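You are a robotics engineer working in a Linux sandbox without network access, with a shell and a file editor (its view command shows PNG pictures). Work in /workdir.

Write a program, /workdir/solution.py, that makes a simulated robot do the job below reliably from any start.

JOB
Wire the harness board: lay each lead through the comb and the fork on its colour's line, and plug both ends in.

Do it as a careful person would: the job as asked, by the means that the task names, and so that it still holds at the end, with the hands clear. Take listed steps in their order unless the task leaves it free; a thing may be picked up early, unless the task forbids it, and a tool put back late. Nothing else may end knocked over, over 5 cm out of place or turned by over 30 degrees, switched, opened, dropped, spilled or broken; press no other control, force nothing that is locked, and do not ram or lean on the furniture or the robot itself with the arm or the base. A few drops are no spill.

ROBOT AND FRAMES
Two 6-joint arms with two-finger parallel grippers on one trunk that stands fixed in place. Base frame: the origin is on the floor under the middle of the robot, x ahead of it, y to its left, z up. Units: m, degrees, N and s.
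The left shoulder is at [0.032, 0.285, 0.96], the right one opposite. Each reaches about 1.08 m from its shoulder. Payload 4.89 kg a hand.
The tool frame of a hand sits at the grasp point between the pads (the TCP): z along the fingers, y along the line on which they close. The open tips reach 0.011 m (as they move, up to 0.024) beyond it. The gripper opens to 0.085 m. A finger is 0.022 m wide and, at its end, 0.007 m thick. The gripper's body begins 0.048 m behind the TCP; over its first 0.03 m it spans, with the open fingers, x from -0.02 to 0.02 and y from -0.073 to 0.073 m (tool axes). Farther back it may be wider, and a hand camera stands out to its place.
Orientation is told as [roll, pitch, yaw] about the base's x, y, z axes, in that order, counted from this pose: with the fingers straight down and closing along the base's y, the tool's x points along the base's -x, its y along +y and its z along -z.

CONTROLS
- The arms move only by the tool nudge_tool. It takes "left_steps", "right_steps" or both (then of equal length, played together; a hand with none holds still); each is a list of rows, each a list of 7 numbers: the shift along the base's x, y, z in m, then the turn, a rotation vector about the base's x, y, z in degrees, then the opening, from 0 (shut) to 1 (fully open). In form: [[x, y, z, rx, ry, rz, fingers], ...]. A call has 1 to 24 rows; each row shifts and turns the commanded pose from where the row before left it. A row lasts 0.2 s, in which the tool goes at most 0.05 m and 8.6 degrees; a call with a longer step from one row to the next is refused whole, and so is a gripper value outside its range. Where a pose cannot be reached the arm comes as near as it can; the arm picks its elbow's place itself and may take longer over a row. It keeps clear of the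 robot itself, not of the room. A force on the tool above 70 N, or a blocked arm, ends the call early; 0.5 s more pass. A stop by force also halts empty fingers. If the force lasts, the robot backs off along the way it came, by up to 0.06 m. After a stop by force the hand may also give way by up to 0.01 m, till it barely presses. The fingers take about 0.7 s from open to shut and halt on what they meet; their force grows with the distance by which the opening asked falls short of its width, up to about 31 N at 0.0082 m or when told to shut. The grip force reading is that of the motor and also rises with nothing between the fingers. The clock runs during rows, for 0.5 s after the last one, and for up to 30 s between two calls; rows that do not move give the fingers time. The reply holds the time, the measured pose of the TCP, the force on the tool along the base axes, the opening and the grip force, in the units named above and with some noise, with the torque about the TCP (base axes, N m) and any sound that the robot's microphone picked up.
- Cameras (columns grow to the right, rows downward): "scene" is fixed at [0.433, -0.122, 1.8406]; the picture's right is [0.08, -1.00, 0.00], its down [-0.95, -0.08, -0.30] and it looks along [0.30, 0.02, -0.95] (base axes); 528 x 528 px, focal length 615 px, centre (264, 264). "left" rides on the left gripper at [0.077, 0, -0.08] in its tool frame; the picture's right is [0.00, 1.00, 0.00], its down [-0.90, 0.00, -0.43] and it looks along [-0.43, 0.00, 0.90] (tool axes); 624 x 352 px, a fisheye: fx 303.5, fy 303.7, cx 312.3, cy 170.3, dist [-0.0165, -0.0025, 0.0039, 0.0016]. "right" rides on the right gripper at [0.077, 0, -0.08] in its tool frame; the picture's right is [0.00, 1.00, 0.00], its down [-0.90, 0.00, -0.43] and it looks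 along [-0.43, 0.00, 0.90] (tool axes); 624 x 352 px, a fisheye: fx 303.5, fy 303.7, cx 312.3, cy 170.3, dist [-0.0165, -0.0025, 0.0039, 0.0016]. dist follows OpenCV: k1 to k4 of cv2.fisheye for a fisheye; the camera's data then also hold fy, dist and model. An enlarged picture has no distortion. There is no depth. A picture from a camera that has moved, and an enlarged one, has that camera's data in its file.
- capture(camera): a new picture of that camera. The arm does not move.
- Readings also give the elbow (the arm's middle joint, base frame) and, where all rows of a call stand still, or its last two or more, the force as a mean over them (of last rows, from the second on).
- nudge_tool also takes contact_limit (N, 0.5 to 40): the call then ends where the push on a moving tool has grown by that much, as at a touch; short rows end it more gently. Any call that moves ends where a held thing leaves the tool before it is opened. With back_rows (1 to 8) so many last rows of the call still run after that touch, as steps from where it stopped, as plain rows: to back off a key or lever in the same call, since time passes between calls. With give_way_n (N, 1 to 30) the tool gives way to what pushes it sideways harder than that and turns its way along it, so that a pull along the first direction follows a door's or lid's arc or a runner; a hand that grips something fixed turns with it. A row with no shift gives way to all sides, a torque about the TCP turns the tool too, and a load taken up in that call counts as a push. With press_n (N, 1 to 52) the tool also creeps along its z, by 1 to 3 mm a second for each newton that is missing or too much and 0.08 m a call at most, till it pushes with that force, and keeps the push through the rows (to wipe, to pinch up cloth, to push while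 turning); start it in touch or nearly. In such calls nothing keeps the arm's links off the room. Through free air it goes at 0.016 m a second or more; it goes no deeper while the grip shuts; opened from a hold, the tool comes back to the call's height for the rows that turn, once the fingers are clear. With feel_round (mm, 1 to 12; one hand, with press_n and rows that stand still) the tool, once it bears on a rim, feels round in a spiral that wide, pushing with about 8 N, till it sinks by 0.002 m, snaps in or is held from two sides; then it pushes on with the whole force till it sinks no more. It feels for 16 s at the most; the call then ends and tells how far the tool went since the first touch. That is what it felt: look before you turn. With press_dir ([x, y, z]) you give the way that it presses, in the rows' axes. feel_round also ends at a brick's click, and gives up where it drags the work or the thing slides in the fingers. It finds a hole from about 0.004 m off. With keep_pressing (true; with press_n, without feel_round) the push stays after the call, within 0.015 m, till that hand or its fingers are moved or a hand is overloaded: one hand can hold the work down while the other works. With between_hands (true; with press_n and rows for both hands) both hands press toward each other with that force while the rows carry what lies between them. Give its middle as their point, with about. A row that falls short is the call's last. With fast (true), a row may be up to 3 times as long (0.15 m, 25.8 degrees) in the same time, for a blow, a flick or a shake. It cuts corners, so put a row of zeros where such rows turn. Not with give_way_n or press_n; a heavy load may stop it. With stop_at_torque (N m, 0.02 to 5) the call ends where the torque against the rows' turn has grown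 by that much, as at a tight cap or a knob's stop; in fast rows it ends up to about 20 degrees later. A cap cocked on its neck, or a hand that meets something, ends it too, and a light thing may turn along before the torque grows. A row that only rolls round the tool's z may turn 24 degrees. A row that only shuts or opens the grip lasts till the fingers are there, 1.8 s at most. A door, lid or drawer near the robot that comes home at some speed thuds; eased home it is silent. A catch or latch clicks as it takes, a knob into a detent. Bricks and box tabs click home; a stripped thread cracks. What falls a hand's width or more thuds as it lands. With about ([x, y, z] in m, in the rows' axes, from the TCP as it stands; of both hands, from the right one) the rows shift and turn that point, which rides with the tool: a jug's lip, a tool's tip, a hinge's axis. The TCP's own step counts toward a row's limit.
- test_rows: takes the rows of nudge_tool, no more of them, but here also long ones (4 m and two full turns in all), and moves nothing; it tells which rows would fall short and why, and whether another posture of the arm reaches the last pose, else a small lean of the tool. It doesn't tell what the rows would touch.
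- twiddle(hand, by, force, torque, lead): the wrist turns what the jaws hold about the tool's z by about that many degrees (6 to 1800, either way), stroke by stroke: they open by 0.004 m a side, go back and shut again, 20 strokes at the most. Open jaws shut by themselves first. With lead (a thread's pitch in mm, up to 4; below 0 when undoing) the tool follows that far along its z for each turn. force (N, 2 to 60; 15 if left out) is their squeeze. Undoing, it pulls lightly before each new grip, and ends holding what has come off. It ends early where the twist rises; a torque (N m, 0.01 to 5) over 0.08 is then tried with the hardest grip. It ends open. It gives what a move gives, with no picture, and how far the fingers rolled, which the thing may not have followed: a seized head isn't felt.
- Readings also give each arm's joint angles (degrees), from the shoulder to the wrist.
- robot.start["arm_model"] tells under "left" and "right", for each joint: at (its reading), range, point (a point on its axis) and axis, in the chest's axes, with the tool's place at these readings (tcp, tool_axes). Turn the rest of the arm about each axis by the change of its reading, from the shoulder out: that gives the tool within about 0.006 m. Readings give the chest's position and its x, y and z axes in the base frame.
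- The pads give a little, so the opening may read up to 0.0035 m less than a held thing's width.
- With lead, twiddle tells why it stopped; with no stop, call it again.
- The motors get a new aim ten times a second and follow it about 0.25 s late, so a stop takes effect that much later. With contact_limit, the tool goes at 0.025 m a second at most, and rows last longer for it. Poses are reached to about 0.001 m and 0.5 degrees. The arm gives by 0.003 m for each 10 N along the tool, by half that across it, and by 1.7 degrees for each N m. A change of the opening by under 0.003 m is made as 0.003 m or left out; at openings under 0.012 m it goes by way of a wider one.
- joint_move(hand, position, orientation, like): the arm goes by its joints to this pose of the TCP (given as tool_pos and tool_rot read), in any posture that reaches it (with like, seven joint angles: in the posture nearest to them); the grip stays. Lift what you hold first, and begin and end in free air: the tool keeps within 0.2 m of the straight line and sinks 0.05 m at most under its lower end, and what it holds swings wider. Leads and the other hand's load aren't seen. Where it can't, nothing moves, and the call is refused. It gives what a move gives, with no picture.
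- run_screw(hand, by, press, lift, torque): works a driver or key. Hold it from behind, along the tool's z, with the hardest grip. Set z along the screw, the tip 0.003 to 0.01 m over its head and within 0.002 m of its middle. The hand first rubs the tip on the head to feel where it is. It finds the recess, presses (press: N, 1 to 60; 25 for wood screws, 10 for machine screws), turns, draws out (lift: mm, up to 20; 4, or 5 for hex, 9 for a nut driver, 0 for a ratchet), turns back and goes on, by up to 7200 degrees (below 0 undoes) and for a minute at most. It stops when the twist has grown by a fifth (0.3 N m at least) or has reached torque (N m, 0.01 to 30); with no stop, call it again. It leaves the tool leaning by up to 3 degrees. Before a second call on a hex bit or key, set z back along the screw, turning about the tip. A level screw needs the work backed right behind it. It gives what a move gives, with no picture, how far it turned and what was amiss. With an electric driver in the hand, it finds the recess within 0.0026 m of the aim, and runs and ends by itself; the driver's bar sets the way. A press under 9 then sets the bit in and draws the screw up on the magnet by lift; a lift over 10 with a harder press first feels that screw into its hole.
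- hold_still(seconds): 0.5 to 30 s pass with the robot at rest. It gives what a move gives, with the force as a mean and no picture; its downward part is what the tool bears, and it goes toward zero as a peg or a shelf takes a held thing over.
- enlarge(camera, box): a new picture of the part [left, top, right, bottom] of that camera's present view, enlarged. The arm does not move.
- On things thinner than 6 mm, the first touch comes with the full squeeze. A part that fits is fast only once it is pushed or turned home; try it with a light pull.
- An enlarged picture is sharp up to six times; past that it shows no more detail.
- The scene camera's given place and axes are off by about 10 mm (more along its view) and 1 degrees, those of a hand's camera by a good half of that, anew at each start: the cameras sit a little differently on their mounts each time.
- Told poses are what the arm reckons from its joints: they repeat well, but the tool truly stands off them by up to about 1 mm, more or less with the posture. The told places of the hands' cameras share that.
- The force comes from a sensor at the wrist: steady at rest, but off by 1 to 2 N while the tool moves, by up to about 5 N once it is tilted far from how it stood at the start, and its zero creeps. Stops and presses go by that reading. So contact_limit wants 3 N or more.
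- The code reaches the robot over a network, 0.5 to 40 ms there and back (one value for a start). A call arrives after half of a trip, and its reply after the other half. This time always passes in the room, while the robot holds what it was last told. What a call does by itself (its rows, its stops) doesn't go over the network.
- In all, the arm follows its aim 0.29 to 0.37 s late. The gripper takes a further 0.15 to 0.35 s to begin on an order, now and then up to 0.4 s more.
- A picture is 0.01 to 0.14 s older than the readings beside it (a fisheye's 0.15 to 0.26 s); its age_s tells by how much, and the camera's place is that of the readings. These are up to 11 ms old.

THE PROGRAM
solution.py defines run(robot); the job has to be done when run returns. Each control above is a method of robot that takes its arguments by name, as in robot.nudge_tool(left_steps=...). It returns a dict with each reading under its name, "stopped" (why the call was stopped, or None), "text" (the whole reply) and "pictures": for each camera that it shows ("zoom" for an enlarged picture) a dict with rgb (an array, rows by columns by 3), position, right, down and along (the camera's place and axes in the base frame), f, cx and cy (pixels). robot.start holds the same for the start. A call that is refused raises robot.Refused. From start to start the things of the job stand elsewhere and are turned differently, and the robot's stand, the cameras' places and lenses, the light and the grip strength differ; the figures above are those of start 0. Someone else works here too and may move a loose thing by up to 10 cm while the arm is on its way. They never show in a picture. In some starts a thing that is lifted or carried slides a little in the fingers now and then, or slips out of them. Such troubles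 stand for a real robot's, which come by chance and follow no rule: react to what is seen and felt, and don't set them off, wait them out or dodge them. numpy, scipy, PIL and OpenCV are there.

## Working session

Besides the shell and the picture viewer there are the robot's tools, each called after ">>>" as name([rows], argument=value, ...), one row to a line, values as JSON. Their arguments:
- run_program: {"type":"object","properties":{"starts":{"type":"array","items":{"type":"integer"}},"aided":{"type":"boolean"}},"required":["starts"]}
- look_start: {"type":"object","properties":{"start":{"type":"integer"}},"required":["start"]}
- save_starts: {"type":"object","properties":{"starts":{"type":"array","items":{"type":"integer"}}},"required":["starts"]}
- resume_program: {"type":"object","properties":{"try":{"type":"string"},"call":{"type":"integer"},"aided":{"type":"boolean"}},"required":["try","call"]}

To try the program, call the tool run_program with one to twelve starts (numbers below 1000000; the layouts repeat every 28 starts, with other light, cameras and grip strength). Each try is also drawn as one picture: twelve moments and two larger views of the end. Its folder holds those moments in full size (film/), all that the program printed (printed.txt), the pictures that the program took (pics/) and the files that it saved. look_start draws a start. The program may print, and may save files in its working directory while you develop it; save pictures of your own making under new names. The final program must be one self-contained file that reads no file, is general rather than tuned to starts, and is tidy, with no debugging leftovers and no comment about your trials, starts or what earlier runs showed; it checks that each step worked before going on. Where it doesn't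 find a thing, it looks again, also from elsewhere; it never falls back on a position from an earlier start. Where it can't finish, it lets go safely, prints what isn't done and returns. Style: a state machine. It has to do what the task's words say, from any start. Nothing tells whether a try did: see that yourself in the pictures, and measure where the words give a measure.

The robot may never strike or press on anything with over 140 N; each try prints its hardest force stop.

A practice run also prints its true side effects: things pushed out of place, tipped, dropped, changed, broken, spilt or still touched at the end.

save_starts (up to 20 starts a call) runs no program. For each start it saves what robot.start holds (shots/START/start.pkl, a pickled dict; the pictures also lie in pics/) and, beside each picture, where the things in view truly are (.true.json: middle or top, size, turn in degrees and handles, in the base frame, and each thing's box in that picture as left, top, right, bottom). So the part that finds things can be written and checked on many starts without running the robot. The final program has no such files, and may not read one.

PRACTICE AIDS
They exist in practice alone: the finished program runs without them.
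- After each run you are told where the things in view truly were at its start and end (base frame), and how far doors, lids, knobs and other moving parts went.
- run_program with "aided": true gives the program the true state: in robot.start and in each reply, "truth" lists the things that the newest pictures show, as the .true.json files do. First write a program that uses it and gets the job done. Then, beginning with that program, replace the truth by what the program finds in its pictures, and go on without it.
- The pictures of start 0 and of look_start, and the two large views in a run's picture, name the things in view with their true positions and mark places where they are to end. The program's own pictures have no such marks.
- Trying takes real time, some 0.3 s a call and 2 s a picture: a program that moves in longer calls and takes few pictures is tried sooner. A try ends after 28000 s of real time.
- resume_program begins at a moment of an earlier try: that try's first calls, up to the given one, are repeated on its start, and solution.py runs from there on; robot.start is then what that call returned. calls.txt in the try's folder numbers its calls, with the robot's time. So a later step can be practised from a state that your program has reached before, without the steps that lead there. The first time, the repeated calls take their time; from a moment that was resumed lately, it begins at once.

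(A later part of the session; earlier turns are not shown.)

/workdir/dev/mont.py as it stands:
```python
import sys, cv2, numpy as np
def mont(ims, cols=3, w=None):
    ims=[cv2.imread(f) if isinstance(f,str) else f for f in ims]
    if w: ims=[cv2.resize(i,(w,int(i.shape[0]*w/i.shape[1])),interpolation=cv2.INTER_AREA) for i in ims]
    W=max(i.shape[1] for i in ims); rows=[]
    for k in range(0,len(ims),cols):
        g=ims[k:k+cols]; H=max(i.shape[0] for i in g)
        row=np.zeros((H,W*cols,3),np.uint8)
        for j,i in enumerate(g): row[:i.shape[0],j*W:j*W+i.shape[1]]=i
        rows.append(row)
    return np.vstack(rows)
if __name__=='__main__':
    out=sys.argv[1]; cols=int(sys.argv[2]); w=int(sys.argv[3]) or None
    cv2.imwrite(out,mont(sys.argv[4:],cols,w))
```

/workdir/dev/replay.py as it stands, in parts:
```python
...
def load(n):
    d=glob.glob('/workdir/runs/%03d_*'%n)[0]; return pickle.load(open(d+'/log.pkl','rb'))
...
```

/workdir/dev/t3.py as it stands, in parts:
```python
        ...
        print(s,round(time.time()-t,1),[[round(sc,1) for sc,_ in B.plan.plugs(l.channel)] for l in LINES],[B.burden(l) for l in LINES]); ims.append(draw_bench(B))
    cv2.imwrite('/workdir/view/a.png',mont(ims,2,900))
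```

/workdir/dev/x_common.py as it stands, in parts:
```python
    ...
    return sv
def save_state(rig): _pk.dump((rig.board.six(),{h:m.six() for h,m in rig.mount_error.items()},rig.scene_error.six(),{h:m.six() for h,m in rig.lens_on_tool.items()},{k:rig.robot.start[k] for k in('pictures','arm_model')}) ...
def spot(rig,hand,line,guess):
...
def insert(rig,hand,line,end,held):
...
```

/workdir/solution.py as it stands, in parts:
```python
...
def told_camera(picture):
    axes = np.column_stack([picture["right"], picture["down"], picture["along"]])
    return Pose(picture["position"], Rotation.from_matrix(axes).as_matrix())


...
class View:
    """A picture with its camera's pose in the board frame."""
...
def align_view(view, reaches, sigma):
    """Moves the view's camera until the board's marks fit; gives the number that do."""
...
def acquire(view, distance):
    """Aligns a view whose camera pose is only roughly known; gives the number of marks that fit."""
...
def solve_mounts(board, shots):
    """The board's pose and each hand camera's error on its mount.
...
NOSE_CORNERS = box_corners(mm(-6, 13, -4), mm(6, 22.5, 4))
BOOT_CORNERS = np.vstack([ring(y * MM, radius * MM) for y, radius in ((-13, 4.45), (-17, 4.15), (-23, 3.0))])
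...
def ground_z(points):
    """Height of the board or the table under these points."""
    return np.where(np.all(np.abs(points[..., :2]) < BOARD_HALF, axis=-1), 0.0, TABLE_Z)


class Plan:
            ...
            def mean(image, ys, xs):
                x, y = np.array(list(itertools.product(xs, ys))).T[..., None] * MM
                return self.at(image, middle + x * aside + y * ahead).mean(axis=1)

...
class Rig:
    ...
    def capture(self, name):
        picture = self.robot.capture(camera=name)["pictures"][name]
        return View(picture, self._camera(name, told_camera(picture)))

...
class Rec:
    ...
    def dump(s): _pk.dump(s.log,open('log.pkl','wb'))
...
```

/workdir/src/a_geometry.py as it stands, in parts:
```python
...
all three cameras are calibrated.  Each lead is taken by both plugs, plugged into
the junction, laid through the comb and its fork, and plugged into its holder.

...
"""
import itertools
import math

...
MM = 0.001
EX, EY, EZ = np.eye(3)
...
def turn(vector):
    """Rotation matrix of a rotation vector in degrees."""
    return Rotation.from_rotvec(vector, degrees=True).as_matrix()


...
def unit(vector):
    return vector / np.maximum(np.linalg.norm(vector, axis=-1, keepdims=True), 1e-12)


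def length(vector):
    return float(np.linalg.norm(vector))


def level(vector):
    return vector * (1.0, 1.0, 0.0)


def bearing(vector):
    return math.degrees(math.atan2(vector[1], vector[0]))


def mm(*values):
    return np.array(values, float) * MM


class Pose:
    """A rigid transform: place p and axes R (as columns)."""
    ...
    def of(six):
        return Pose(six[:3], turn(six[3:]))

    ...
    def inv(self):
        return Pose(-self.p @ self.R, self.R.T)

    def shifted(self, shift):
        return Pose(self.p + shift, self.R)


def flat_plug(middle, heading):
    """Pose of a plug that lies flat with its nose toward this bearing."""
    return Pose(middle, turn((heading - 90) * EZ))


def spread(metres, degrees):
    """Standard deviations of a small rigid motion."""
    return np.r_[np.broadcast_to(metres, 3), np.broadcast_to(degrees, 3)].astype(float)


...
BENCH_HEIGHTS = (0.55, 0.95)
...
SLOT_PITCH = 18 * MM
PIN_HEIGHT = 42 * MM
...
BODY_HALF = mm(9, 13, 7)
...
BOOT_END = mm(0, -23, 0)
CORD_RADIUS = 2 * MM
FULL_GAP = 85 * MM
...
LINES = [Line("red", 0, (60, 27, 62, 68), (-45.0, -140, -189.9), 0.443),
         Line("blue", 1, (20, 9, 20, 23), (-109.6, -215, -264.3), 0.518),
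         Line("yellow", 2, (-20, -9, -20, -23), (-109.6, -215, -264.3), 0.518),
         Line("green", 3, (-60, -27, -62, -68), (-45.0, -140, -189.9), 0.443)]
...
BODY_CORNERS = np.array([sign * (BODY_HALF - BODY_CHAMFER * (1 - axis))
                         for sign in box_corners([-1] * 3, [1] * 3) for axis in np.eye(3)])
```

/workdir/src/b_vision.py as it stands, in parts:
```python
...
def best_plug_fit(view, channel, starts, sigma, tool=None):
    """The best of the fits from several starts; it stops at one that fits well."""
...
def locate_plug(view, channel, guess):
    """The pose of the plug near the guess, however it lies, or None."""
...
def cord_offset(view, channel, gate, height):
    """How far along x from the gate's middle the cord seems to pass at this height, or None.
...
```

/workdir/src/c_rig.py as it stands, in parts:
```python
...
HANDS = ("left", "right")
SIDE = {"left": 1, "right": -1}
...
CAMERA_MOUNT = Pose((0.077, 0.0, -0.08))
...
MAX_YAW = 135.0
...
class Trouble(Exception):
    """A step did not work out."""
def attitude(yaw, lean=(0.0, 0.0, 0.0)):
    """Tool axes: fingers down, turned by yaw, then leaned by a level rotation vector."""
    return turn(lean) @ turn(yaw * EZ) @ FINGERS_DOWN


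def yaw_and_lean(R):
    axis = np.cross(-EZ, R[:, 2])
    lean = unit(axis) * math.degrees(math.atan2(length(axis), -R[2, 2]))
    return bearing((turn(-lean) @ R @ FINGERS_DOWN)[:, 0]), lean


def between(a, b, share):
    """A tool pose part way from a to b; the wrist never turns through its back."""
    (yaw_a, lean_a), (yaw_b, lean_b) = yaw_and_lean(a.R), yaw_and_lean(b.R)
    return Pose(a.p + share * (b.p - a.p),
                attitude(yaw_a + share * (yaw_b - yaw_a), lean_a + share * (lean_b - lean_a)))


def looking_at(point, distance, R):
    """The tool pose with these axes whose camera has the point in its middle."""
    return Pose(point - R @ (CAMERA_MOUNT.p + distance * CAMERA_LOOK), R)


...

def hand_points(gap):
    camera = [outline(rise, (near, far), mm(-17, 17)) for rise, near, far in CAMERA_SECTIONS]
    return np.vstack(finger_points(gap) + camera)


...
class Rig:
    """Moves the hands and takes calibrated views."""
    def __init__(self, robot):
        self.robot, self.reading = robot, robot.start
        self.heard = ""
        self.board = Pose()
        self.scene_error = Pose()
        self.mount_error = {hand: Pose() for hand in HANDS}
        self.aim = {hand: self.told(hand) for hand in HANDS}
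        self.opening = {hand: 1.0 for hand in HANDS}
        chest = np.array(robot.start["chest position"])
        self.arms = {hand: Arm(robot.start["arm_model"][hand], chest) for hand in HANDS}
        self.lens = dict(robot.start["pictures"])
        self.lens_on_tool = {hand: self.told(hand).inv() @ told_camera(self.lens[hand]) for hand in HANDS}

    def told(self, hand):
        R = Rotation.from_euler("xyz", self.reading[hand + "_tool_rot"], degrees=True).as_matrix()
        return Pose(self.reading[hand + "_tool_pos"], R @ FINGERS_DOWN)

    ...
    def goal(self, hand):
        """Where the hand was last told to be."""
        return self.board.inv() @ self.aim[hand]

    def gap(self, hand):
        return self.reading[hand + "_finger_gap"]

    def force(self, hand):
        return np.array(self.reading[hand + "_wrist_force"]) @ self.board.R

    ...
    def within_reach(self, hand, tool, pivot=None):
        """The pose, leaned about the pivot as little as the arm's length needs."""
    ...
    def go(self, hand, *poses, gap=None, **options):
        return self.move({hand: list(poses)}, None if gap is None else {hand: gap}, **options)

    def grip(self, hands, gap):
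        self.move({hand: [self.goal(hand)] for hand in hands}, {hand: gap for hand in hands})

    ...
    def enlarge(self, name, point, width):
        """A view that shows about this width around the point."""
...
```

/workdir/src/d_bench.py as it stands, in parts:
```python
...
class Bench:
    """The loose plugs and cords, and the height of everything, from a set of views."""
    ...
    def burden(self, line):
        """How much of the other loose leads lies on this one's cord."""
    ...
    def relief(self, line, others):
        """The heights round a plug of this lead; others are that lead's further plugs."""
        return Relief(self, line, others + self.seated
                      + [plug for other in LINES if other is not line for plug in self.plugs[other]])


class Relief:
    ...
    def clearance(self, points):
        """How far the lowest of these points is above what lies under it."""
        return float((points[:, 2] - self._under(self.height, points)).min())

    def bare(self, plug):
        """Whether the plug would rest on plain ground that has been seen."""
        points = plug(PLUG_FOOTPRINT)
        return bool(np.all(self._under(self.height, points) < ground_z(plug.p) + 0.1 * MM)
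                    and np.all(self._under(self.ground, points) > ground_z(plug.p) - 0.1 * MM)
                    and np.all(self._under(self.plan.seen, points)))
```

```bash
cd /workdir && cat > src/e_handling.py <<'E'


# --------------------------------------------------------------------------
# Ways to take a plug and to put it down
# --------------------------------------------------------------------------

GRIP_AXES = np.array([[0.0, -1.0, 0.0], [-1.0, 0.0, 0.0], [0.0, 0.0, -1.0]])
GRASP_GAP = 25 * MM
OPEN_FINGERTIP = 22.8 * MM
MAX_LEAN = 56.0
APPROACH = 16 * MM
HOVER = 85 * MM
HANDS_APART = 0.26
NEAREST_X = -140 * MM


def grasps(plug):
    """Upright tool poses that take a flat plug by its flanks, so that it can be plugged in."""
    if plug.R[2, 2] < math.cos(math.radians(14)):
        return []
    flat = flat_plug(plug.p, bearing(plug.R[:, 1]))
    return [flat @ Pose(mm(-ahead, aside, depth), GRIP_AXES).inv()
            for depth in (17.8, 21.0) for ahead in (4, 6.5, 2) for aside in (0, 1.5, -1.5)]


def pinches(plug):
    """(tool pose, width held) of the ways to pick a plug up however it lies.

    Lengthwise, the fingertips rest on the nose and the boot and nip the body's ends;
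    that needs no room beside the plug and lets the hand lean far.
    """
    across = min((0, 2), key=lambda axis: abs(plug.R[2, axis]))
    ends = np.vstack([NOSE_CORNERS, BOOT_CORNERS]) @ plug.R.T
    ways = []
    for lean, aside, axis, sign in itertools.product(range(-49, 50, 7), mm(0, 4, -4, 7, -7), (1, across), (1, -1)):
        y = sign * plug.R[:, axis]
        z = turn(lean * y) @ unit(y * y[2] - EZ)
        R = np.column_stack([np.cross(y, z), y, z])
        short = (ends @ -z).max() if axis == 1 else 0.0
        cost = abs(lean) + abs(aside) / MM + abs(yaw_and_lean(R)[0]) / 30
        ways.append((cost, Pose(plug.p - (short + OPEN_FINGERTIP) * z + aside * R[:, 0], R), 2 * BODY_HALF[axis]))
    return [way[1:] for way in sorted(ways, key=lambda way: way[0])]


def releases(spot):
    """Poses on the ground from which a plug comes to lie flat on the spot."""
    for roll in (0, 180, 22, -22, 158, -158):
        plug = spot @ Pose(R=turn(roll * EY))
        yield plug.shifted((ground_z(spot.p) - plug(BODY_CORNERS)[:, 2].min()) * EZ)


def backed(tool, distance):
    return tool @ Pose(-distance * EZ)


class Room:
    """What one hand can do with one plug among the things on the bench."""

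    def __init__(self, rig, hand, relief):
        self.rig, self.hand, self.relief = rig, hand, relief

    def allows(self, tool, gap, spare_reach=5 * MM):
        yaw, lean = yaw_and_lean(tool.R)
        return (abs(yaw) <= MAX_YAW and length(lean) <= MAX_LEAN
                and min(self.rig.slack(self.hand, pose) for pose in (tool, backed(tool, 0.05))) > spare_reach
                and self.relief.clearance(tool(hand_points(gap))) > 0.3 * MM)

    def lookout(self, plug, swing):
        """A pose over the plug from which the camera sees it, from its cord's side unless swung round."""
        yaw = np.clip(bearing(plug.R[:, 1]), -MAX_YAW, MAX_YAW)
        yaw += swing if abs(yaw + swing) <= MAX_YAW else -2 * swing
        for height in HOVER + mm(0, 30, 60, 100, 150):
            tool = self.rig.within_reach(self.hand, Pose(plug.p + height * EZ, attitude(yaw)), plug.p)
            if self.relief.clearance(tool(hand_points(GRASP_GAP))) > 12 * MM:
                return tool
        raise Trouble("there is no room to look at a plug")

    def grasp(self, plug):
        return next((tool for tool in grasps(plug) if self.allows(tool, GRASP_GAP)), None)

    def spots(self, plug, partner, cord_length, tethered):
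        """Places where the plug would lie ready to be grasped, the handiest first.

        The partner is the lead's other plug; unless it is tethered, the cord may drag it.
        """
        usual = 90 * SIDE[self.hand]
        present = bearing(plug.R[:, 1])
        x, y = np.meshgrid(np.arange(NEAREST_X, 0.26, 6 * MM), np.arange(-0.46, 0.46, 12 * MM))
        points = np.column_stack([x.ravel(), y.ravel(), np.zeros(x.size)])
        points[:, 2] = ground_z(points) + BODY_HALF[2]
        ranked = []
        for heading in (present, usual, 0):
            boots = points + flat_plug(np.zeros(3), heading)(BOOT_END)
            slack = cord_length - np.linalg.norm(boots - partner(BOOT_END), axis=1)
            cost = (np.linalg.norm(points - plug.p, axis=1) + 1.5 * np.maximum(0, 12 * MM - slack)
                    + 25 * MM * (points[:, 2] > 0) + (0.4 * abs(heading - present) + 0.3 * abs(heading - usual)) * MM)
            fair = slack > 50 * MM if tethered else (points[:, 1] - partner.p[1]) * SIDE[self.hand] > HANDS_APART + 0.02
            ranked += [(price, point, heading) for price, point in zip(cost[fair], points[fair])]
        for _, point, heading in sorted(ranked, key=lambda entry: entry[0]):
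            spot = flat_plug(point, heading)
            if self.relief.bare(spot) and self.allows(grasps(spot)[0], GRASP_GAP + 8 * MM, 15 * MM):
                yield spot

    def way_to(self, spot, tool, plug, width):
        """Poses that carry the plug, held by this tool pose, over to the spot and down; or None."""
        held = tool.inv() @ plug
        points = np.vstack([hand_points(width), held(PLUG_CORNERS)])
        for release in releases(spot):
            down = release @ held.inv()
            if not self.allows(down, width + 8 * MM):
                continue
            for lift in mm(20, 40, 60, 80, 110):
                a, b = (backed(pose, APPROACH).shifted((lift - APPROACH) * EZ) for pose in (tool, down))
                over = [between(a, b, share) for share in np.linspace(0, 1, 4 + int(length(b.p - a.p) / 0.01))]
                if all(self.relief.clearance(pose(points)) > 8 * MM and self.rig.slack(self.hand, pose) > 0
                       for pose in over):
                    return [backed(tool, APPROACH), a, b, backed(down, APPROACH), down]
        return None
E
cat > src/f_machine.py <<'E'


# --------------------------------------------------------------------------
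# The state machine
# --------------------------------------------------------------------------

PARKING = [(0.38, 0.50, 1.05), (0.25, 0.62, 1.05)]
END_OF = {"left": "junction", "right": "holder"}
STANDOFF = 24 * MM
PUSH_FORCE = 28.0
HANG_OUT, HANG_UP, HANG_PITCH = 0.68, 0.66, 20.0
WATCH_Y, WATCH_Z = 150 * MM, 260 * MM
IN_SLOT = SLOT_PITCH / 2 - MM
MAX_SETBACKS = 8
MAX_STEPS = 500


def plug_at(boot, way, pitch=0.0):
    """The plug with its boot's end at this place and its nose along a level way, raised by pitch."""
    return Pose(boot, turn((bearing(way) - 90) * EZ) @ turn(pitch * EX)) @ Pose(-BOOT_END)


class Wiring:
    """Each state is a method that returns the next state; Trouble leads to recover."""

    def __init__(self, robot):
        self.rig = Rig(robot)
        self.bench = None
        self.line = None
        self.seated = {line: set() for line in LINES}
        self.wired = set()
        self.setbacks = collections.Counter()
        self.loose = {}
        self.held = {}
        self.awkward = set()

    def run(self):
        state = self.find_board
        for _ in range(MAX_STEPS):
            try:
                state = state()
            except (Trouble, self.rig.robot.Refused) as trouble:
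                print(f"{self.line.name if self.line else 'board'}: {trouble}")
                self.setbacks[self.line] += 1
                state = self.recover
            if state is None:
                break
        else:
            self.recover()
            self.park()
        missing = [line.name for line in LINES if line not in self.wired]
        print("Not wired: " + ", ".join(missing) if missing else "All four leads are wired.")

    # Moves and looks that several states share

    def move(self, paths, gaps=None, **options):
        """A move that has to go through, with no plug lost on the way."""
        stopped = self.rig.move(paths, gaps, **options)
        if any(self.rig.gap(hand) < 10 * MM for hand in self.held):
            raise Trouble("a plug has slipped out of the fingers")
        if stopped:
            raise Trouble(stopped)

    def park(self, place=PARKING[0]):
        self.rig.move({hand: [self.rig.board.inv() @ Pose(np.multiply(place, (1, SIDE[hand], 1)), attitude(60 * SIDE[hand]))]
                       for hand in HANDS}, {hand: GRASP_GAP for hand in HANDS}, settle=1)

    def plug_of(self, hand):
        """Where the plug that is this hand's business is now."""
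        if hand in self.held:
            return self.rig.goal(hand) @ self.held[hand]
        return self.loose.get(hand) or self.line.seat(END_OF[hand])

    def room(self, hand):
        return Room(self.rig, hand, self.bench.relief(self.line, [plug for other, plug in self.loose.items() if other != hand]))

    def spots(self, hand, room):
        other = HANDS[hand == "left"]
        spots = room.spots(self.plug_of(hand), self.plug_of(other), self.line.cord_length, other not in self.loose)
        return itertools.islice(spots, 60)

    def holding(self, hand, plug):
        """The tool pose that puts the held plug there, leaned if the arm needs it."""
        return self.rig.within_reach(hand, plug @ self.held[hand].inv(), plug(BOOT_END))

    def trailing(self, start, way, free):
        """The right hand's pose from which so much cord hangs down to run level into start."""
        return self.holding("right", plug_at(start + free * (HANG_OUT * way + HANG_UP * EZ), way, HANG_PITCH))

    def descend(self, tools):
        """Lowers the fingers the last bit, stopping at a touch."""
        self.rig.move({hand: [tool] for hand, tool in tools.items()}, step=3 * MM, contact_limit=3.5)
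        if any(length(self.rig.goal(hand).p - tool.p) > 6 * MM for hand, tool in tools.items()):
            raise Trouble("something is in the fingers' way")

    def shut(self, plugs, width):
        """Shuts each hand on its plug."""
        self.rig.grip(plugs, 0.0)
        gripped = [hand for hand in plugs if abs(self.rig.gap(hand) - width) < 2.5 * MM]
        for hand in gripped:
            self.held[hand] = self.rig.goal(hand).inv() @ plugs[hand]
            self.loose.pop(hand, None)
        if len(gripped) < len(plugs):
            raise Trouble("the fingers have missed a plug")

    def let_go(self, hand):
        """Opens the fingers a little and lifts them clear."""
        self.rig.grip([hand], max(self.rig.gap(hand), 2 * BODY_HALF[0]) + 9 * MM)
        self.held.pop(hand, None)
        clear = backed(self.rig.goal(hand), 25 * MM)
        self.rig.go(hand, clear, self.rig.within_reach(hand, clear.shifted(max(0.0, HOVER - clear.p[2]) * EZ)))

    def put_down(self, hand, way):
        self.move({hand: way[:-1]}, step=25 * MM)
        self.rig.go(hand, way[-1].shifted(-1.5 * MM * EZ), step=3 * MM, contact_limit=3.5)
        plug = self.plug_of(hand)
        self.let_go(hand)
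        self.loose[hand] = flat_plug(plug.p, bearing(plug.R[:, 1]))

    def look_at_hold(self, hand):
        """Measures how the plug sits in the fingers; gives the view that showed it."""
        tool = self.rig.tool(hand)
        plug = tool @ self.held[hand]
        view = self.rig.enlarge(hand, plug(10 * MM * EY), 75 * MM)
        starts = [plug @ Pose(mm(0, ahead, -lower), turn(pitch * EX))
                  for pitch in (0, 20, -20) for ahead, lower in ((0, 0), (5, 0), (-5, 0), (0, 4))]
        plug, share = best_plug_fit(view, self.line.channel, starts, spread(mm(0.7, 4, 4), (10, 0.4, 0.4)), tool)
        if share < 0.55:
            raise Trouble("the plug does not sit properly in the fingers")
        self.held[hand] = tool.inv() @ plug
        return view

    def plug_in(self, hand):
        """Pushes the plug home from the standoff; another plug in hand goes along."""
        seat = self.line.seat(END_OF[hand])
        inward = seat.R[:, 1]
        followers = {other: self.rig.goal(other).shifted(STANDOFF * inward) for other in self.held if other != hand}

        def at(depth):
            return {name: [pose.shifted(depth * inward)] for name, pose in {hand: home, **followers}.items()}

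        for _ in range(4):
            view = self.look_at_hold(hand)
            seen = view.camera.inv() @ self.rig.tool(hand)
            if align_view(view, mm(2.4, 1.5, 0.8, 0.5), spread(1.5 * MM, 0.1)) < 20:
                raise Trouble("the socket cannot be made out")
            home = seat @ (view.camera @ seen @ self.held[hand]).inv() @ self.rig.tool(hand)
            if not self.room(hand).allows(home, 2 * BODY_HALF[0], 0.0):
                raise Trouble("the plug has slid too far in the fingers")
            if length(at(-STANDOFF)[hand][0].p - self.rig.goal(hand).p) < 5 * MM:
                self.move(at(-13 * MM), settle=2)
                idle = self.rig.force(hand) @ inward
                self.rig.move(at(12 * MM), step=2 * MM, contact_limit=PUSH_FORCE)
                depth = (self.rig.tool(hand).p - home.p) @ inward
                if depth > -1.5 * MM:
                    self.move(at(depth - 3.2 * MM), settle=3)
                    if self.rig.force(hand) @ inward - idle > 2.5:
                        self.move(at(depth - 1.2 * MM))
                        self.seated[self.line].add(END_OF[hand])
                        return self.let_go(hand)
            self.move(at(-STANDOFF), step=10 * MM, settle=2)
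        raise Trouble(f"the plug does not go home in the {END_OF[hand]}")

    @staticmethod
    def watching(x):
        """The left hand's pose whose camera looks down the board from this x."""
        R = attitude(90, -45 * EX)
        return Pose(np.array([x, WATCH_Y, WATCH_Z]) - R @ CAMERA_MOUNT.p, R)

    def lay(self, anchor, gate, raised, lowered):
        """Sights the cord over the gate and lowers it in; raised and lowered give the hand's pose for a way."""
        camera = self.watching(gate[0] + (gate[0] - anchor[0]) * (WATCH_Y - gate[1]) / (gate[1] - anchor[1]))
        aim = gate.copy()

        def offset(pose, height):
            self.move({"left": [camera], "right": [pose]}, step=25 * MM, settle=3)
            view = self.rig.enlarge("left", gate + height * EZ, 0.13)
            found = cord_offset(view, self.line.channel, gate, height)
            if found is None:
                raise Trouble("the cord is not where it should hang")
            return found

        for _ in range(5):
            way = unit(level(aim - anchor))
            miss = offset(raised(way), 65 * MM)
            if abs(miss) < 3.5 * MM:
                miss = offset(lowered(way), 2 * CORD_RADIUS)
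                if abs(miss) < IN_SLOT:
                    return
                self.move({"right": [raised(way)]}, step=25 * MM)
            aim -= np.clip(0.8 * miss, -12 * MM, 12 * MM) * EX
        raise Trouble("the cord does not drop into its slot")

    def strays(self, lines):
        """Those of the lines whose cord, seen from two sides, does not lie in both of its slots."""
        gates = [(line, gate) for line in lines for gate in (line.comb, line.fork)]
        middle = np.mean([gate for _, gate in gates], axis=0)
        sights = []
        for x in middle[0] + mm(45, -45):
            self.move({"left": [self.watching(x)]}, settle=2)
            view = self.rig.enlarge("left", middle, 0.2)
            sights.append((view.camera.p, [cord_offset(view, line.channel, gate, CORD_RADIUS) for line, gate in gates]))
        (a, offsets_a), (b, offsets_b) = sights
        strays = set()
        for (line, gate), offset_a, offset_b in zip(gates, offsets_a, offsets_b):
            if offset_a is None or offset_b is None:
                strays.add(line)
                continue
            share = (a[0] - b[0]) / (a[0] - b[0] - offset_a + offset_b)
            cord = a + share * (gate + (offset_a, 0.0, CORD_RADIUS) - a)
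            if abs(cord[0] - gate[0]) > IN_SLOT or cord[2] > PIN_HEIGHT / 2:
                strays.add(line)
        return strays

    # States

    def find_board(self):
        """Finds the board roughly, with whichever camera shows all of it."""
        self.line = None
        for place in PARKING:
            self.park(place)
            picture = self.rig.robot.capture(camera="scene")["pictures"]["scene"]
            distance = (picture["position"][2] - np.mean(BENCH_HEIGHTS)) / -picture["along"][2]
            board = find_board(picture, distance)
            if board is not None:
                view = View(picture, board.inv() @ told_camera(picture))
                if acquire(view, distance) > 140:
                    self.rig.board, self.overview = board, view
                    return self.calibrate
        raise Trouble("the board is not to be seen")

    def calibrate(self):
        """Looks at the board from several sides to learn its exact pose and the cameras' errors."""
        rig, shots = self.rig, []
        targets = {"left": mm(0, 215, 10), "right": mm(0, -225, 10)}
        for yaw, lean, distance in ((90, (0, 0), 0.32), (90, (-28, 0), 0.27), (10, (0, -25), 0.25), (-50, (0, -5), 0.26)):
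            self.move({hand: [rig.within_reach(hand, looking_at(targets[hand], distance, attitude(
                yaw * SIDE[hand], (lean[0] * SIDE[hand], lean[1], 0))), targets[hand])] for hand in HANDS},
                {hand: FULL_GAP for hand in HANDS}, settle=2)
            for hand in HANDS:
                view = rig.enlarge(hand, targets[hand], 0.3)
                if acquire(view, distance) > 60:
                    mount = rig.told(hand) @ CAMERA_MOUNT
                    shots.append((hand, mount, view.camera @ told_camera(view.picture).inv() @ mount))
            if shots:
                rig.board, mount_errors, _ = solve_mounts(rig.board, shots)
                rig.mount_error.update(mount_errors)
        if any(sum(shot[0] == hand for shot in shots) < 2 for hand in HANDS):
            raise Trouble("the hands' cameras do not make out the board")
        rig.scene_error = rig.board @ self.overview.camera @ told_camera(self.overview.picture).inv()
        return self.survey

    def survey(self):
        """Maps the bench and chooses the next lead: one that is begun, else the topmost and nearest."""
        self.line, self.loose = None, {}
        todo = [line for line in LINES if line not in self.wired and self.setbacks[line] < MAX_SETBACKS]
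        if not todo:
            return self.inspect
        self.park()
        views = [self.rig.enlarge("scene", mm(x, y, 0), 0.42) for x in (200, -100) for y in (400, 0, -400)]
        self.bench = bench = Bench(views, self.seated)
        found = [line for line in todo if bench.plugs[line]]
        if not found:
            self.setbacks.update(todo)
            raise Trouble("no loose lead is to be seen")
        self.line = min(found, key=lambda line: (not self.seated[line], bench.burden(line) + 0.2 * self.setbacks[line],
                                                 max(plug.p[0] for plug in bench.plugs[line])))
        self.loose = dict(zip([hand for hand in HANDS if END_OF[hand] not in self.seated[self.line]], bench.plugs[self.line]))
        return self.look

    def look(self):
        """Hovers over the lead's loose plugs and measures them closely."""
        hands = list(self.loose)
        crowded = len(hands) == 2 and self.loose["left"].p[1] - self.loose["right"].p[1] < HANDS_APART
        if crowded:
            hands = ["left" if self.loose["left"].p[1] + self.loose["right"].p[1] > 0 else "right"]
        rooms = {hand: self.room(hand) for hand in hands}
        unseen = list(hands)
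        for swing in (0, 40, -40):
            self.move({hand: [rooms[hand].lookout(self.loose[hand], swing)] for hand in unseen},
                      {hand: GRASP_GAP for hand in unseen}, settle=2)
            for hand in list(unseen):
                guess = self.loose[hand]
                plug = locate_plug(self.rig.enlarge(hand, guess.p, 0.09), self.line.channel, guess)
                if plug is not None and length(plug.p - guess.p) > 15 * MM:
                    raise Trouble("the lead has moved")
                if plug is not None:
                    self.loose[hand] = plug
                    unseen.remove(hand)
            if not unseen:
                self.awkward = {hand for hand in hands if crowded or rooms[hand].grasp(self.loose[hand]) is None}
                return self.relocate if self.awkward else self.grasp
        raise Trouble("a plug is not where it was")

    def relocate(self):
        """Moves a plug that cannot be grasped as it lies to a spot where it can."""
        hand = max(self.awkward, key=lambda hand: self.loose[hand].p[0])
        plug, room = self.loose[hand], self.room(hand)
        holds = [(tool, width) for tool, width in pinches(plug) if room.allows(tool, width + 6 * MM)][:24]
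        plans = ((tool, width, room.way_to(spot, tool, plug, width)) for spot in self.spots(hand, room) for tool, width in holds)
        tool, width, way = next((plan for plan in plans if plan[2]), (None, None, None))
        if way is None:
            raise Trouble("a plug lies where it cannot be taken")
        self.move({hand: [backed(tool, APPROACH).shifted(40 * MM * EZ), backed(tool, APPROACH)]}, {hand: width + 6 * MM})
        self.descend({hand: backed(tool, -2 * MM)})
        self.shut({hand: plug}, width)
        self.put_down(hand, way)
        return self.look

    def grasp(self):
        tools = {hand: self.room(hand).grasp(plug) for hand, plug in self.loose.items()}
        self.move({hand: [backed(tool, 55 * MM), backed(tool, APPROACH)] for hand, tool in tools.items()}, settle=1)
        self.descend(tools)
        self.shut(dict(self.loose), 2 * BODY_HALF[0])
        self.move({hand: [self.rig.goal(hand).shifted(45 * MM * EZ)] for hand in tools}, contact_limit=10, settle=1)
        for hand in tools:
            self.look_at_hold(hand)
        return self.carry if "left" in tools else self.lay_comb

    def carry(self):
        """Lifts the lead clear by both plugs and brings it before the junction, hanging over its comb slot."""
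        line = self.line
        left, right = (self.plug_of(hand)(BOOT_END) for hand in HANDS)
        ready = line.seat("junction").shifted(-STANDOFF * EY)
        along, way = unit(level(right - left)), unit(level(line.comb - ready(BOOT_END)))
        span = line.cord_length - 12 * MM
        middle = np.array([((left[0] + right[0]) / 2 + ready.p[0]) / 2, (left[1] + right[1]) / 2, 0.13])
        self.move({hand: [self.holding(hand, plug_at(middle - SIDE[hand] * along * span / 2, -SIDE[hand] * along))]
                   for hand in HANDS}, contact_limit=10)
        above = ready.shifted(0.11 * EZ)
        self.move({"left": [self.holding("left", plug) for plug in (above, ready)],
                   "right": [self.holding("right", plug_at(above(BOOT_END) + span * unit(way + 0.35 * EZ), way, HANG_PITCH)),
                             self.trailing(ready(BOOT_END), way, line.cord_length)]}, step=30 * MM, settle=2)
        return self.plug_junction

    def plug_junction(self):
        self.plug_in("left")
        return self.lay_comb

    def lay_comb(self):
        line = self.line
        boot = line.seat("junction")(BOOT_END)
        laid = length(line.comb - boot)
        self.lay(boot, line.comb, lambda way: self.trailing(boot, way, line.cord_length),
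                 lambda way: self.trailing(level(boot) + laid * way, way, line.cord_length - laid))
        return self.lay_fork

    def lay_fork(self):
        line = self.line
        free = line.cord_length - length(line.comb - line.seat("junction")(BOOT_END))
        laid = length(line.fork - line.comb) + 10 * MM
        self.lay(line.comb, line.fork, lambda way: self.trailing(line.comb, way, free),
                 lambda way: self.trailing(line.comb + laid * way, way, free - laid))
        return self.lay_slack

    def lay_slack(self):
        """Brings the plug before its holder by way of one side, so that the spare cord lies down flat."""
        line = self.line
        free = line.cord_length - length(line.comb - line.seat("junction")(BOOT_END)) - length(line.fork - line.comb)
        way = unit(line.fork - line.comb)
        ready = line.seat("holder").shifted(STANDOFF * EY)
        plugs = [plug_at(line.fork + (free - 24 * MM) * way + 60 * MM * EZ, way, 10),
                 ready.shifted(mm(30 * np.sign(way[0]), -12, 22))]
        self.move({"right": [self.holding("right", plug) for plug in plugs] + [ready @ self.held["right"].inv()]},
                  step=20 * MM, settle=2)
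        if self.strays([line]):
            raise Trouble("the cord has come out of a slot")
        return self.plug_holder

    def plug_holder(self):
        self.plug_in("right")
        self.wired.add(self.line)
        return self.survey

    def inspect(self):
        self.park()
        if self.wired:
            self.wired -= self.strays(self.wired)
        self.park()
        return None

    def recover(self):
        """Puts down whatever is held and lifts the hands clear."""
        for hand in HANDS:
            if hand in self.held and self.rig.gap(hand) < 1.5 * MM:
                self.loose[hand] = self.plug_of(hand)
                del self.held[hand]
        for hand in HANDS:
            try:
                if hand in self.held:
                    room, tool, plug = self.room(hand), self.rig.goal(hand), self.plug_of(hand)
                    ways = (room.way_to(spot, tool, plug, self.rig.gap(hand)) for spot in self.spots(hand, room))
                    way = next(filter(None, ways), None)
                    if way:
                        self.put_down(hand, way)
                        continue
            except Trouble as trouble:
                print(f"while putting a plug down: {trouble}")
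            self.let_go(hand)
        if self.setbacks[None] >= MAX_SETBACKS:
            self.park()
            return None
        return self.survey if self.bench else self.find_board


def run(robot):
    Wiring(robot).run()
E
python3 - <<'E'
import re
p='/workdir/src/a_geometry.py'; s=open(p).read()
s=s.replace("import itertools\nimport math","import collections\nimport functools\nimport itertools\nimport math"); open(p,'w').write(s)
p='/workdir/src/c_rig.py'; s=open(p).read()
s=s.replace("def hand_points(gap):","@functools.lru_cache(maxsize=32)\ndef hand_points(gap):"); open(p,'w').write(s)
E
cat > dev/hook.py <<'E'


import pickle as _pk, time as _time, traceback as _tb, glob as _glob, os as _os
np.set_printoptions(precision=1,suppress=True,linewidth=200)
def six(P): return P.six()*[1e3,1e3,1e3,1,1,1]
_out=open('out.txt','w'); _print=print
def note(*a): _print(*a,file=_out,flush=True)
def print(*a): _print(*a); note('!!',*a)
class Rec:
    def __init__(s, robot, n=0):
        s._r=robot; s.start=robot.start; s.Refused=robot.Refused; s.n=n; s.clock=0; _os.makedirs('log',exist_ok=True)
    def __getattr__(s, name):
        f=getattr(s._r,name)
        def g(**kw):
            r=f(**kw); s.n+=1; s.clock=r.get('clock',s.clock)
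            if name=='nudge_tool' and (r['stopped'] or r.get('heard')): note('     n%d'%s.n,(r['stopped'] or '')[:90],'|',r.get('heard'))
            return r
        return g
STATES=['find_board','calibrate','survey','look','relocate','grasp','carry','plug_junction','lay_comb','lay_fork','lay_slack','plug_holder','inspect','recover','unplug','scout']
def vdump(v): return (v.picture,v.camera.six(),v.fingers)
def vload(t): return View(t[0],Pose.of(t[1]),t[2])
_enl=Rig.enlarge
def _enlarge(s,name,point,width):
    v=_enl(s,name,point,width); v.n=s.robot.n
    _pk.dump((name,vdump(v),{h:s.tool(h).six() for h in HANDS}),open('log/v%03d.pkl'%v.n,'wb')); return v
Rig.enlarge=_enlarge
_Bench=Bench.__init__
def _bench(s,views,seated):
    _Bench(s,views,seated); s.src=([_os.path.abspath('log/v%03d.pkl'%v.n) for v in views],{l.name:sorted(e) for l,e in seated.items()})
    note('   bench',{l.name:([np.r_[p.p[:2]*1e3,bearing(p.R[:,1])].round().astype(int).tolist() for p in s.plugs[l]],round(s.burden(l),1)) for l in LINES if s.plugs[l]})
Bench.__init__=_bench
def _enc(x):
    if isinstance(x,Pose): return ('P',x.six())
    if isinstance(x,Line): return ('L',x.name)
    if isinstance(x,Bench): return ('B',x.src)
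    if isinstance(x,View): return ('V',vdump(x))
    if isinstance(x,collections.Counter): return ('C',[(_enc(k),v) for k,v in x.items()])
    if isinstance(x,dict): return ('D',[(_enc(k),_enc(v)) for k,v in x.items()])
    if isinstance(x,set): return ('S',[_enc(k) for k in x])
    if isinstance(x,list): return ('A',[_enc(k) for k in x])
    return ('R',x)
def _dec(t):
    k,x=t; L={l.name:l for l in LINES}
    if k=='P': return Pose.of(x)
    if k=='L': return L[x]
    if k=='V': return vload(x)
    if k=='B':
        b=Bench.__new__(Bench); _Bench(b,[vload(_pk.load(open(f,'rb'))[1]) for f in x[0]],{L[n]:set(e) for n,e in x[1].items()}); b.src=x; return b
    if k=='C': return collections.Counter({_dec(a):b for a,b in x})
    if k=='D': return {_dec(a):_dec(b) for a,b in x}
    if k=='S': return {_dec(a) for a in x}
    if k=='A': return [_dec(a) for a in x]
    return x
RIGKEYS=('board','scene_error','mount_error','aim','opening','lens_on_tool')
def _wrap_state(name):
    f=getattr(Wiring,name)
    def g(s):
        n=s.rig.robot.n; note('== n%d t%.0f %s %s'%(n,s.rig.robot.clock,name,s.line.name if s.line else ''))
        _pk.dump((name,_enc({k:v for k,v in s.__dict__.items() if k not in('rig','overview')}),_enc({k:getattr(s.rig,k) for k in RIGKEYS}),s.start_file),open('log/s%03d.pkl'%n,'wb'))
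        return f(s)
    setattr(Wiring,name,g)
def _spy(owner,name,fmt):
    f=owner[name] if isinstance(owner,dict) else getattr(owner,name)
    def g(*a,**k):
        r=f(*a,**k); note('    ',name,fmt(r,*a)); return r
    if isinstance(owner,dict): owner[name]=g
    else: setattr(owner,name,g)
_spy(globals(),'best_plug_fit',lambda r,v,c,st,sg,tool=None:'n%d %s share %.2f'%(v.n,six(r[0]) if tool is None else six(Pose((0,0,0),GRIP_AXES).inv()@tool.inv()@r[0]),r[1]))
_spy(globals(),'cord_offset',lambda r,v,c,g,h:'n%d ch%d y%.0f %s'%(v.n,c,g[1]*1e3,None if r is None else round(r*1e3,1)))
_spy(globals(),'solve_mounts',lambda r,b,s:'%d shots %s worst %.1f'%(len(s),six(r[0]),r[2]))
_mv=Rig.move
def _move(s,paths,gaps=None,**k):
    r=_mv(s,paths,gaps,**k)
    if VERBOSE: note('       mv n%d'%s.robot.n,*['%s %s err %s F %s gap %.1f'%(h[0],s.tool(h).p*1e3,(s.tool(h).p-s.goal(h).p)*1e3,s.force(h),s.gap(h)*1e3) for h in paths])
    return r
Rig.move=_move
VERBOSE=True; RESUME=None; MAIN=None
def run(robot):
    for name in STATES:
        if hasattr(Wiring,name): _wrap_state(name)
    try:
        if RESUME:
            name,st,rg,sf=_pk.load(open('/workdir/runs/%s/log/s%03d.pkl'%RESUME,'rb'))
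            robot=Rec(robot,RESUME[1]); first=_pk.load(open(sf,'rb')); robot.start={**first,**{k:v for k,v in robot.start.items() if k!='pictures'}}
            w=Wiring(robot); w.__dict__.update(_dec(st)); w.rig.__dict__.update(_dec(rg)); w.start_file=sf
            w.find_board,real=(lambda: (w.__dict__.pop('find_board'),getattr(w,name))[1]),None
        else:
            robot=Rec(robot); w=Wiring(robot); w.start_file=_os.path.abspath('log/start.pkl'); _pk.dump(robot.start,open(w.start_file,'wb'))
        MAIN(w) if MAIN else w.run()
        note('end n%d t%.0f cpu %.0f'%(robot.n,robot.clock,_time.process_time()))
    except Exception:
        note(_tb.format_exc()); raise
E
cat > dev/mk.sh <<'E'
#!/bin/bash
cd /workdir; cat src/*.py dev/hook.py > solution.py; for x in "$@"; do if [ -f "$x" ]; then cat "$x" >> solution.py; else echo "$x" >> solution.py; fi; done; python3 -m py_compile solution.py && python3 -m pyflakes solution.py 2>/dev/null | head
E
chmod +x dev/mk.sh; dev/mk.sh
```

```text
(no output)
```

>>> run_program(starts=[0])

```text
start 0: the program ran to its end; ended at 1718 s after 1242 calls; force stops 1, the hardest at 70 N; side effects: none; picture: runs/015_start0/film.png
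truly, at the start (base frame, m): sensor lead middle [0.958, -0.18, 0.744]; lead plug middle [0.927, 0.054, 0.748], turned 20.0 degrees; lead plug middle [0.937, -0.42, 0.747], turned 179.0 degrees; sensor lead middle [1.015, 0.033, 0.743]; lead plug middle [1.041, 0.313, 0.747], turned -5.0 degrees; lead plug middle [0.988, -0.248, 0.747], turned 175.0 degrees; sensor lead middle [0.947, -0.013, 0.743]; lead plug middle [0.99, 0.263, 0.747], turned -8.0 degrees; lead plug middle [0.899, -0.289, 0.747], turned 174.0 degrees; sensor lead middle [0.637, -0.141, 0.743]; lead plug middle [0.644, 0.103, 0.747], turned -2.0 degrees; lead plug middle [0.63, -0.385, 0.747], turned 178.0 degrees
truly, at the end (base frame, m): sensor lead middle [0.732, 0.024, 0.755]; lead plug middle [0.838, 0.192, 0.772], turned 0.0 degrees; lead plug middle [0.626, -0.135, 0.747], turned -176.0 degrees; sensor lead middle [0.978, 0.024, 0.743]; lead plug middle [0.956, 0.303, 0.747], turned 10.0 degrees; lead plug middle [0.951, -0.255, 0.747], turned 172.0 degrees; sensor lead middle [0.74, -0.071, 0.768]; lead plug middle [0.758, 0.192, 0.772], turned 0.0 degrees; lead plug middle [0.793, -0.294, 0.762], turned -144.0 degrees; sensor lead middle [0.721, -0.03, 0.759]; lead plug middle [0.718, 0.192, 0.772], turned 0.0 degrees; lead plug middle [0.709, -0.227, 0.772], turned -178.0 degrees
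red: the cord does not drop into its slot
red: the cord does not drop into its slot
red: the cord does not drop into its slot
red: the cord does not drop into its slot
red: the cord does not drop into its slot
red: the cord does not drop into its slot
red: the cord does not drop into its slot
red: the cord does not drop into its slot
yellow: the cord is not where it should hang
yellow: the cord is not where it should hang
yellow: something is in the fingers' way
yellow: something is in the fingers' way
yellow: something is in the fingers' way
yellow: the fingers have missed a plug
yellow: something is in the fingers' way
yellow: something is in the fingers' way
blue: something is in the fingers' way
blue: something is in the fingers' way
blue: something is in the fingers' way
blue: something is in the fingers' way
blue: something is in the fingers' way
blue: something is in the fingers' way
blue: something is in the fingers' way
blue: something is in the fingers' way
Not wired: red, blue, yellow
```

```bash
cd /workdir; grep -v '  mv n' runs/015_start0/out.txt | head -120 | cut -c1-260
```

```text
== n0 t0 find_board 
== n2 t3 calibrate 
     solve_mounts 2 shots [774.2 -50.9 762.6  -0.   -0.   -0.1] worst 0.1
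     solve_mounts 4 shots [774.1 -50.9 751.2  -0.   -0.   -0. ] worst 0.7
     solve_mounts 6 shots [778.2 -50.5 752.6  -0.   -0.    0. ] worst 1.3
     solve_mounts 8 shots [778.2 -50.7 752.5  -0.   -0.   -0. ] worst 1.4
== n14 t16 survey 
   bench {'red': ([[149, 104, 114], [159, -371, -90]], 0.0), 'blue': ([[263, 364, 84], [210, -198, -96]], 0.0), 'yellow': ([[212, 314, 81], [121, -239, -96]], 1.0), 'green': ([[-134, 154, 87], [-148, -336, -90]], 0.0)}
== n21 t20 look green
     best_plug_fit n23 [-133.9  152.6   -4.2   -1.    -0.2   -1.6] share 0.92
     best_plug_fit n24 [-148.3 -334.9   -4.8    0.6   -1.5  178.2] share 0.90
== n24 t25 grasp green
     best_plug_fit n29 [  0.4   4.1 -18.8   0.5  -0.2  -0. ] share 0.94
     best_plug_fit n30 [  0.1   5.9 -18.   -0.2  -0.2  -0. ] share 0.89
== n30 t33 carry green
== n32 t41 plug_junction green
     best_plug_fit n33 [  0.5   3.9 -18.6   0.4  -0.1  -0. ] share 0.90
     n35 stopped in row 13 (left hand): the force on the tool changed by as much as was asked; the  | snap
== n39 t51 lay_comb green
     cord_offset n41 ch3 y75 -5.3
     cord_offset n43 ch3 y75 -2.3
     cord_offset n45 ch3 y75 -2.4
== n45 t58 lay_fork green
     cord_offset n47 ch3 y-45 12.4
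     cord_offset n49 ch3 y-45 5.9
     cord_offset n51 ch3 y-45 2.6
     cord_offset n53 ch3 y-45 17.1
     cord_offset n56 ch3 y-45 -4.8
     cord_offset n58 ch3 y-45 -1.7
     cord_offset n60 ch3 y-45 3.9
== n60 t73 lay_slack green
     cord_offset n63 ch3 y75 2.9
     cord_offset n63 ch3 y-45 -0.5
     cord_offset n65 ch3 y75 4.7
     cord_offset n65 ch3 y-45 0.7
== n65 t79 plug_holder green
     best_plug_fit n66 [  0.3   6.3 -18.2  -0.1  -0.3  -0.5] share 0.78
     n68  | snap
== n72 t89 survey green
   bench {'red': ([[149, 104, 114], [159, -371, -90]], 0.0), 'blue': ([[263, 364, 87], [210, -198, -96]], 0.0), 'yellow': ([[212, 314, 81], [121, -239, -96]], 1.0)}
== n79 t93 look red
     best_plug_fit n81 [149.7 102.9  -3.8  -3.1  -1.2  20. ] share 0.91
     best_plug_fit n82 [ 158.5 -370.1   -4.8    0.6   -1.4  178.5] share 0.90
== n82 t98 relocate red
     n87 stopped in row 6 (left hand): the force on the tool changed by as much as was asked; the c | None
== n89 t112 look red
     best_plug_fit n91 [ 158.8 -370.4   -4.8    0.3   -1.3  176.3] share 0.90
     best_plug_fit n92 [ 81.7 106.    7.4  -0.7  -0.3   3. ] share 0.93
== n92 t116 grasp red
     best_plug_fit n97 [  0.2   5.4 -17.3  -0.1  -0.3   0.1] share 0.90
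     best_plug_fit n98 [  0.3   3.2 -17.9   0.5  -0.2   0.4] share 0.98
== n98 t124 carry red
== n100 t132 plug_junction red
     best_plug_fit n101 [  0.6   2.8 -17.5   0.3  -0.1   0.4] share 0.98
     n103 stopped in row 13 (left hand): the force on the tool changed by as much as was asked; the  | snap
== n107 t142 lay_comb red
     cord_offset n109 ch0 y75 22.0
     cord_offset n111 ch0 y75 14.4
     cord_offset n113 ch0 y75 7.1
     cord_offset n115 ch0 y75 3.5
     cord_offset n117 ch0 y75 13.7
     cord_offset n120 ch0 y75 -3.9
!! red: the cord does not drop into its slot
== n120 t156 recover red
     n124 stopped in row 6 (right hand): the force on the tool changed by as much as was asked; the  | None
== n126 t167 survey red
     n127  | thud
   bench {'red': ([[-171, -132, -102]], 0.0), 'blue': ([[263, 364, 87], [210, -198, -96]], 0.0), 'yellow': ([[212, 314, 81], [121, -240, -93]], 0.0)}
== n133 t171 look red
     best_plug_fit n135 [-171.  -131.5   -5.     0.4   -1.2  165.8] share 0.90
== n135 t175 grasp red
     best_plug_fit n140 [  0.1   4.4 -19.   -0.6  -0.1   0.1] share 0.91
== n140 t183 lay_comb red
     cord_offset n143 ch0 y75 22.0
     cord_offset n145 ch0 y75 14.1
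     cord_offset n147 ch0 y75 5.9
     cord_offset n149 ch0 y75 3.1
     cord_offset n151 ch0 y75 15.3
     cord_offset n154 ch0 y75 -5.6
!! red: the cord does not drop into its slot
== n154 t201 recover red
     n158 stopped in row 6 (right hand): the force on the tool changed by as much as was asked; the  | None
== n160 t212 survey red
   bench {'red': ([[-163, -119, -96]], 0.0), 'blue': ([[263, 364, 87], [210, -198, -96]], 0.0), 'yellow': ([[212, 314, 81], [121, -240, -93]], 0.0)}
== n167 t216 look red
     best_plug_fit n169 [-164.  -118.7   -5.     0.9   -1.2  172.1] share 0.93
== n169 t220 grasp red
     best_plug_fit n174 [ -0.1   4.7 -17.9  -0.9  -0.3   0.5] share 0.92
== n174 t227 lay_comb red
     cord_offset n177 ch0 y75 21.3
     cord_offset n179 ch0 y75 12.7
     cord_offset n181 ch0 y75 5.8
     cord_offset n183 ch0 y75 2.7
     cord_offset n185 ch0 y75 15.5
     cord_offset n188 ch0 y75 -6.7
!! red: the cord does not drop into its slot
== n188 t245 recover red
     n192 stopped in row 6 (right hand): the force on the tool changed by as much as was asked; the  | None
== n194 t257 survey red
   bench {'red': ([[-153, -86, -87]], 0.0), 'blue': ([[263, 364, 87], [210, -198, -96]], 0.0), 'yellow': ([[212, 314, 84], [121, -240, -93]], 0.0)}
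== n201 t261 look red
     best_plug_fit n203 [-154.1  -86.    -4.5   -1.1    1.4 -177.2] share 0.93
== n203 t265 grasp red
     best_plug_fit n208 [  0.2   4.5 -18.4   0.   -0.2  -0.2] share 0.92
== n208 t272 lay_comb red
     cord_offset n211 ch0 y75 21.5
     cord_offset n213 ch0 y75 13.6
     cord_offset n215 ch0 y75 5.5
     cord_offset n217 ch0 y75 3.0
     cord_offset n219 ch0 y75 15.4
     cord_offset n222 ch0 y75 -6.3
!! red: the cord does not drop into its slot
== n222 t291 recover red
     n226 stopped in row 6 (right hand): the force on the tool changed by as much as was asked; the  | None
== n228 t302 survey red
   bench {'red': ([[-161, -95, -99]], 0.0), 'blue': ([[263, 364, 87], [210, -198, -96]], 0.0), 'yellow': ([[212, 314, 84], [121, -240, -93]], 0.0)}
== n235 t306 look red
     best_plug_fit n237 [-161.7  -94.8   -4.9    1.1   -1.5  169.7] share 0.93
== n237 t310 grasp red
     best_plug_fit n242 [  0.    4.  -18.1  -0.4  -0.4  -0. ] share 0.92
```

```bash
cd /workdir && cat > dev/v.py <<'E'
"""v.py RUNDIR COLS WIDTH n n n  -> view/a.png"""
import sys,pickle,cv2,glob
sys.path.insert(0,'/workdir/dev')
from mont import mont
d=glob.glob('/workdir/runs/'+sys.argv[1]+'*')[0]; ims=[]
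for n in sys.argv[4:]:
    name,(pic,cam,fing),tools=pickle.load(open(d+'/log/v%03d.pkl'%int(n),'rb'))
    im=pic['rgb'][...,::-1].copy(); cv2.putText(im,n,(4,40),0,1.4,(255,0,255),3); ims.append(im)
cv2.imwrite('/workdir/view/a.png',mont(ims,int(sys.argv[2]),int(sys.argv[3]) or None))
E
python3 dev/v.py 015 4 400 41 45 47 51 53 58 60 63 109 115 117 120
```

```text
(no output)
```

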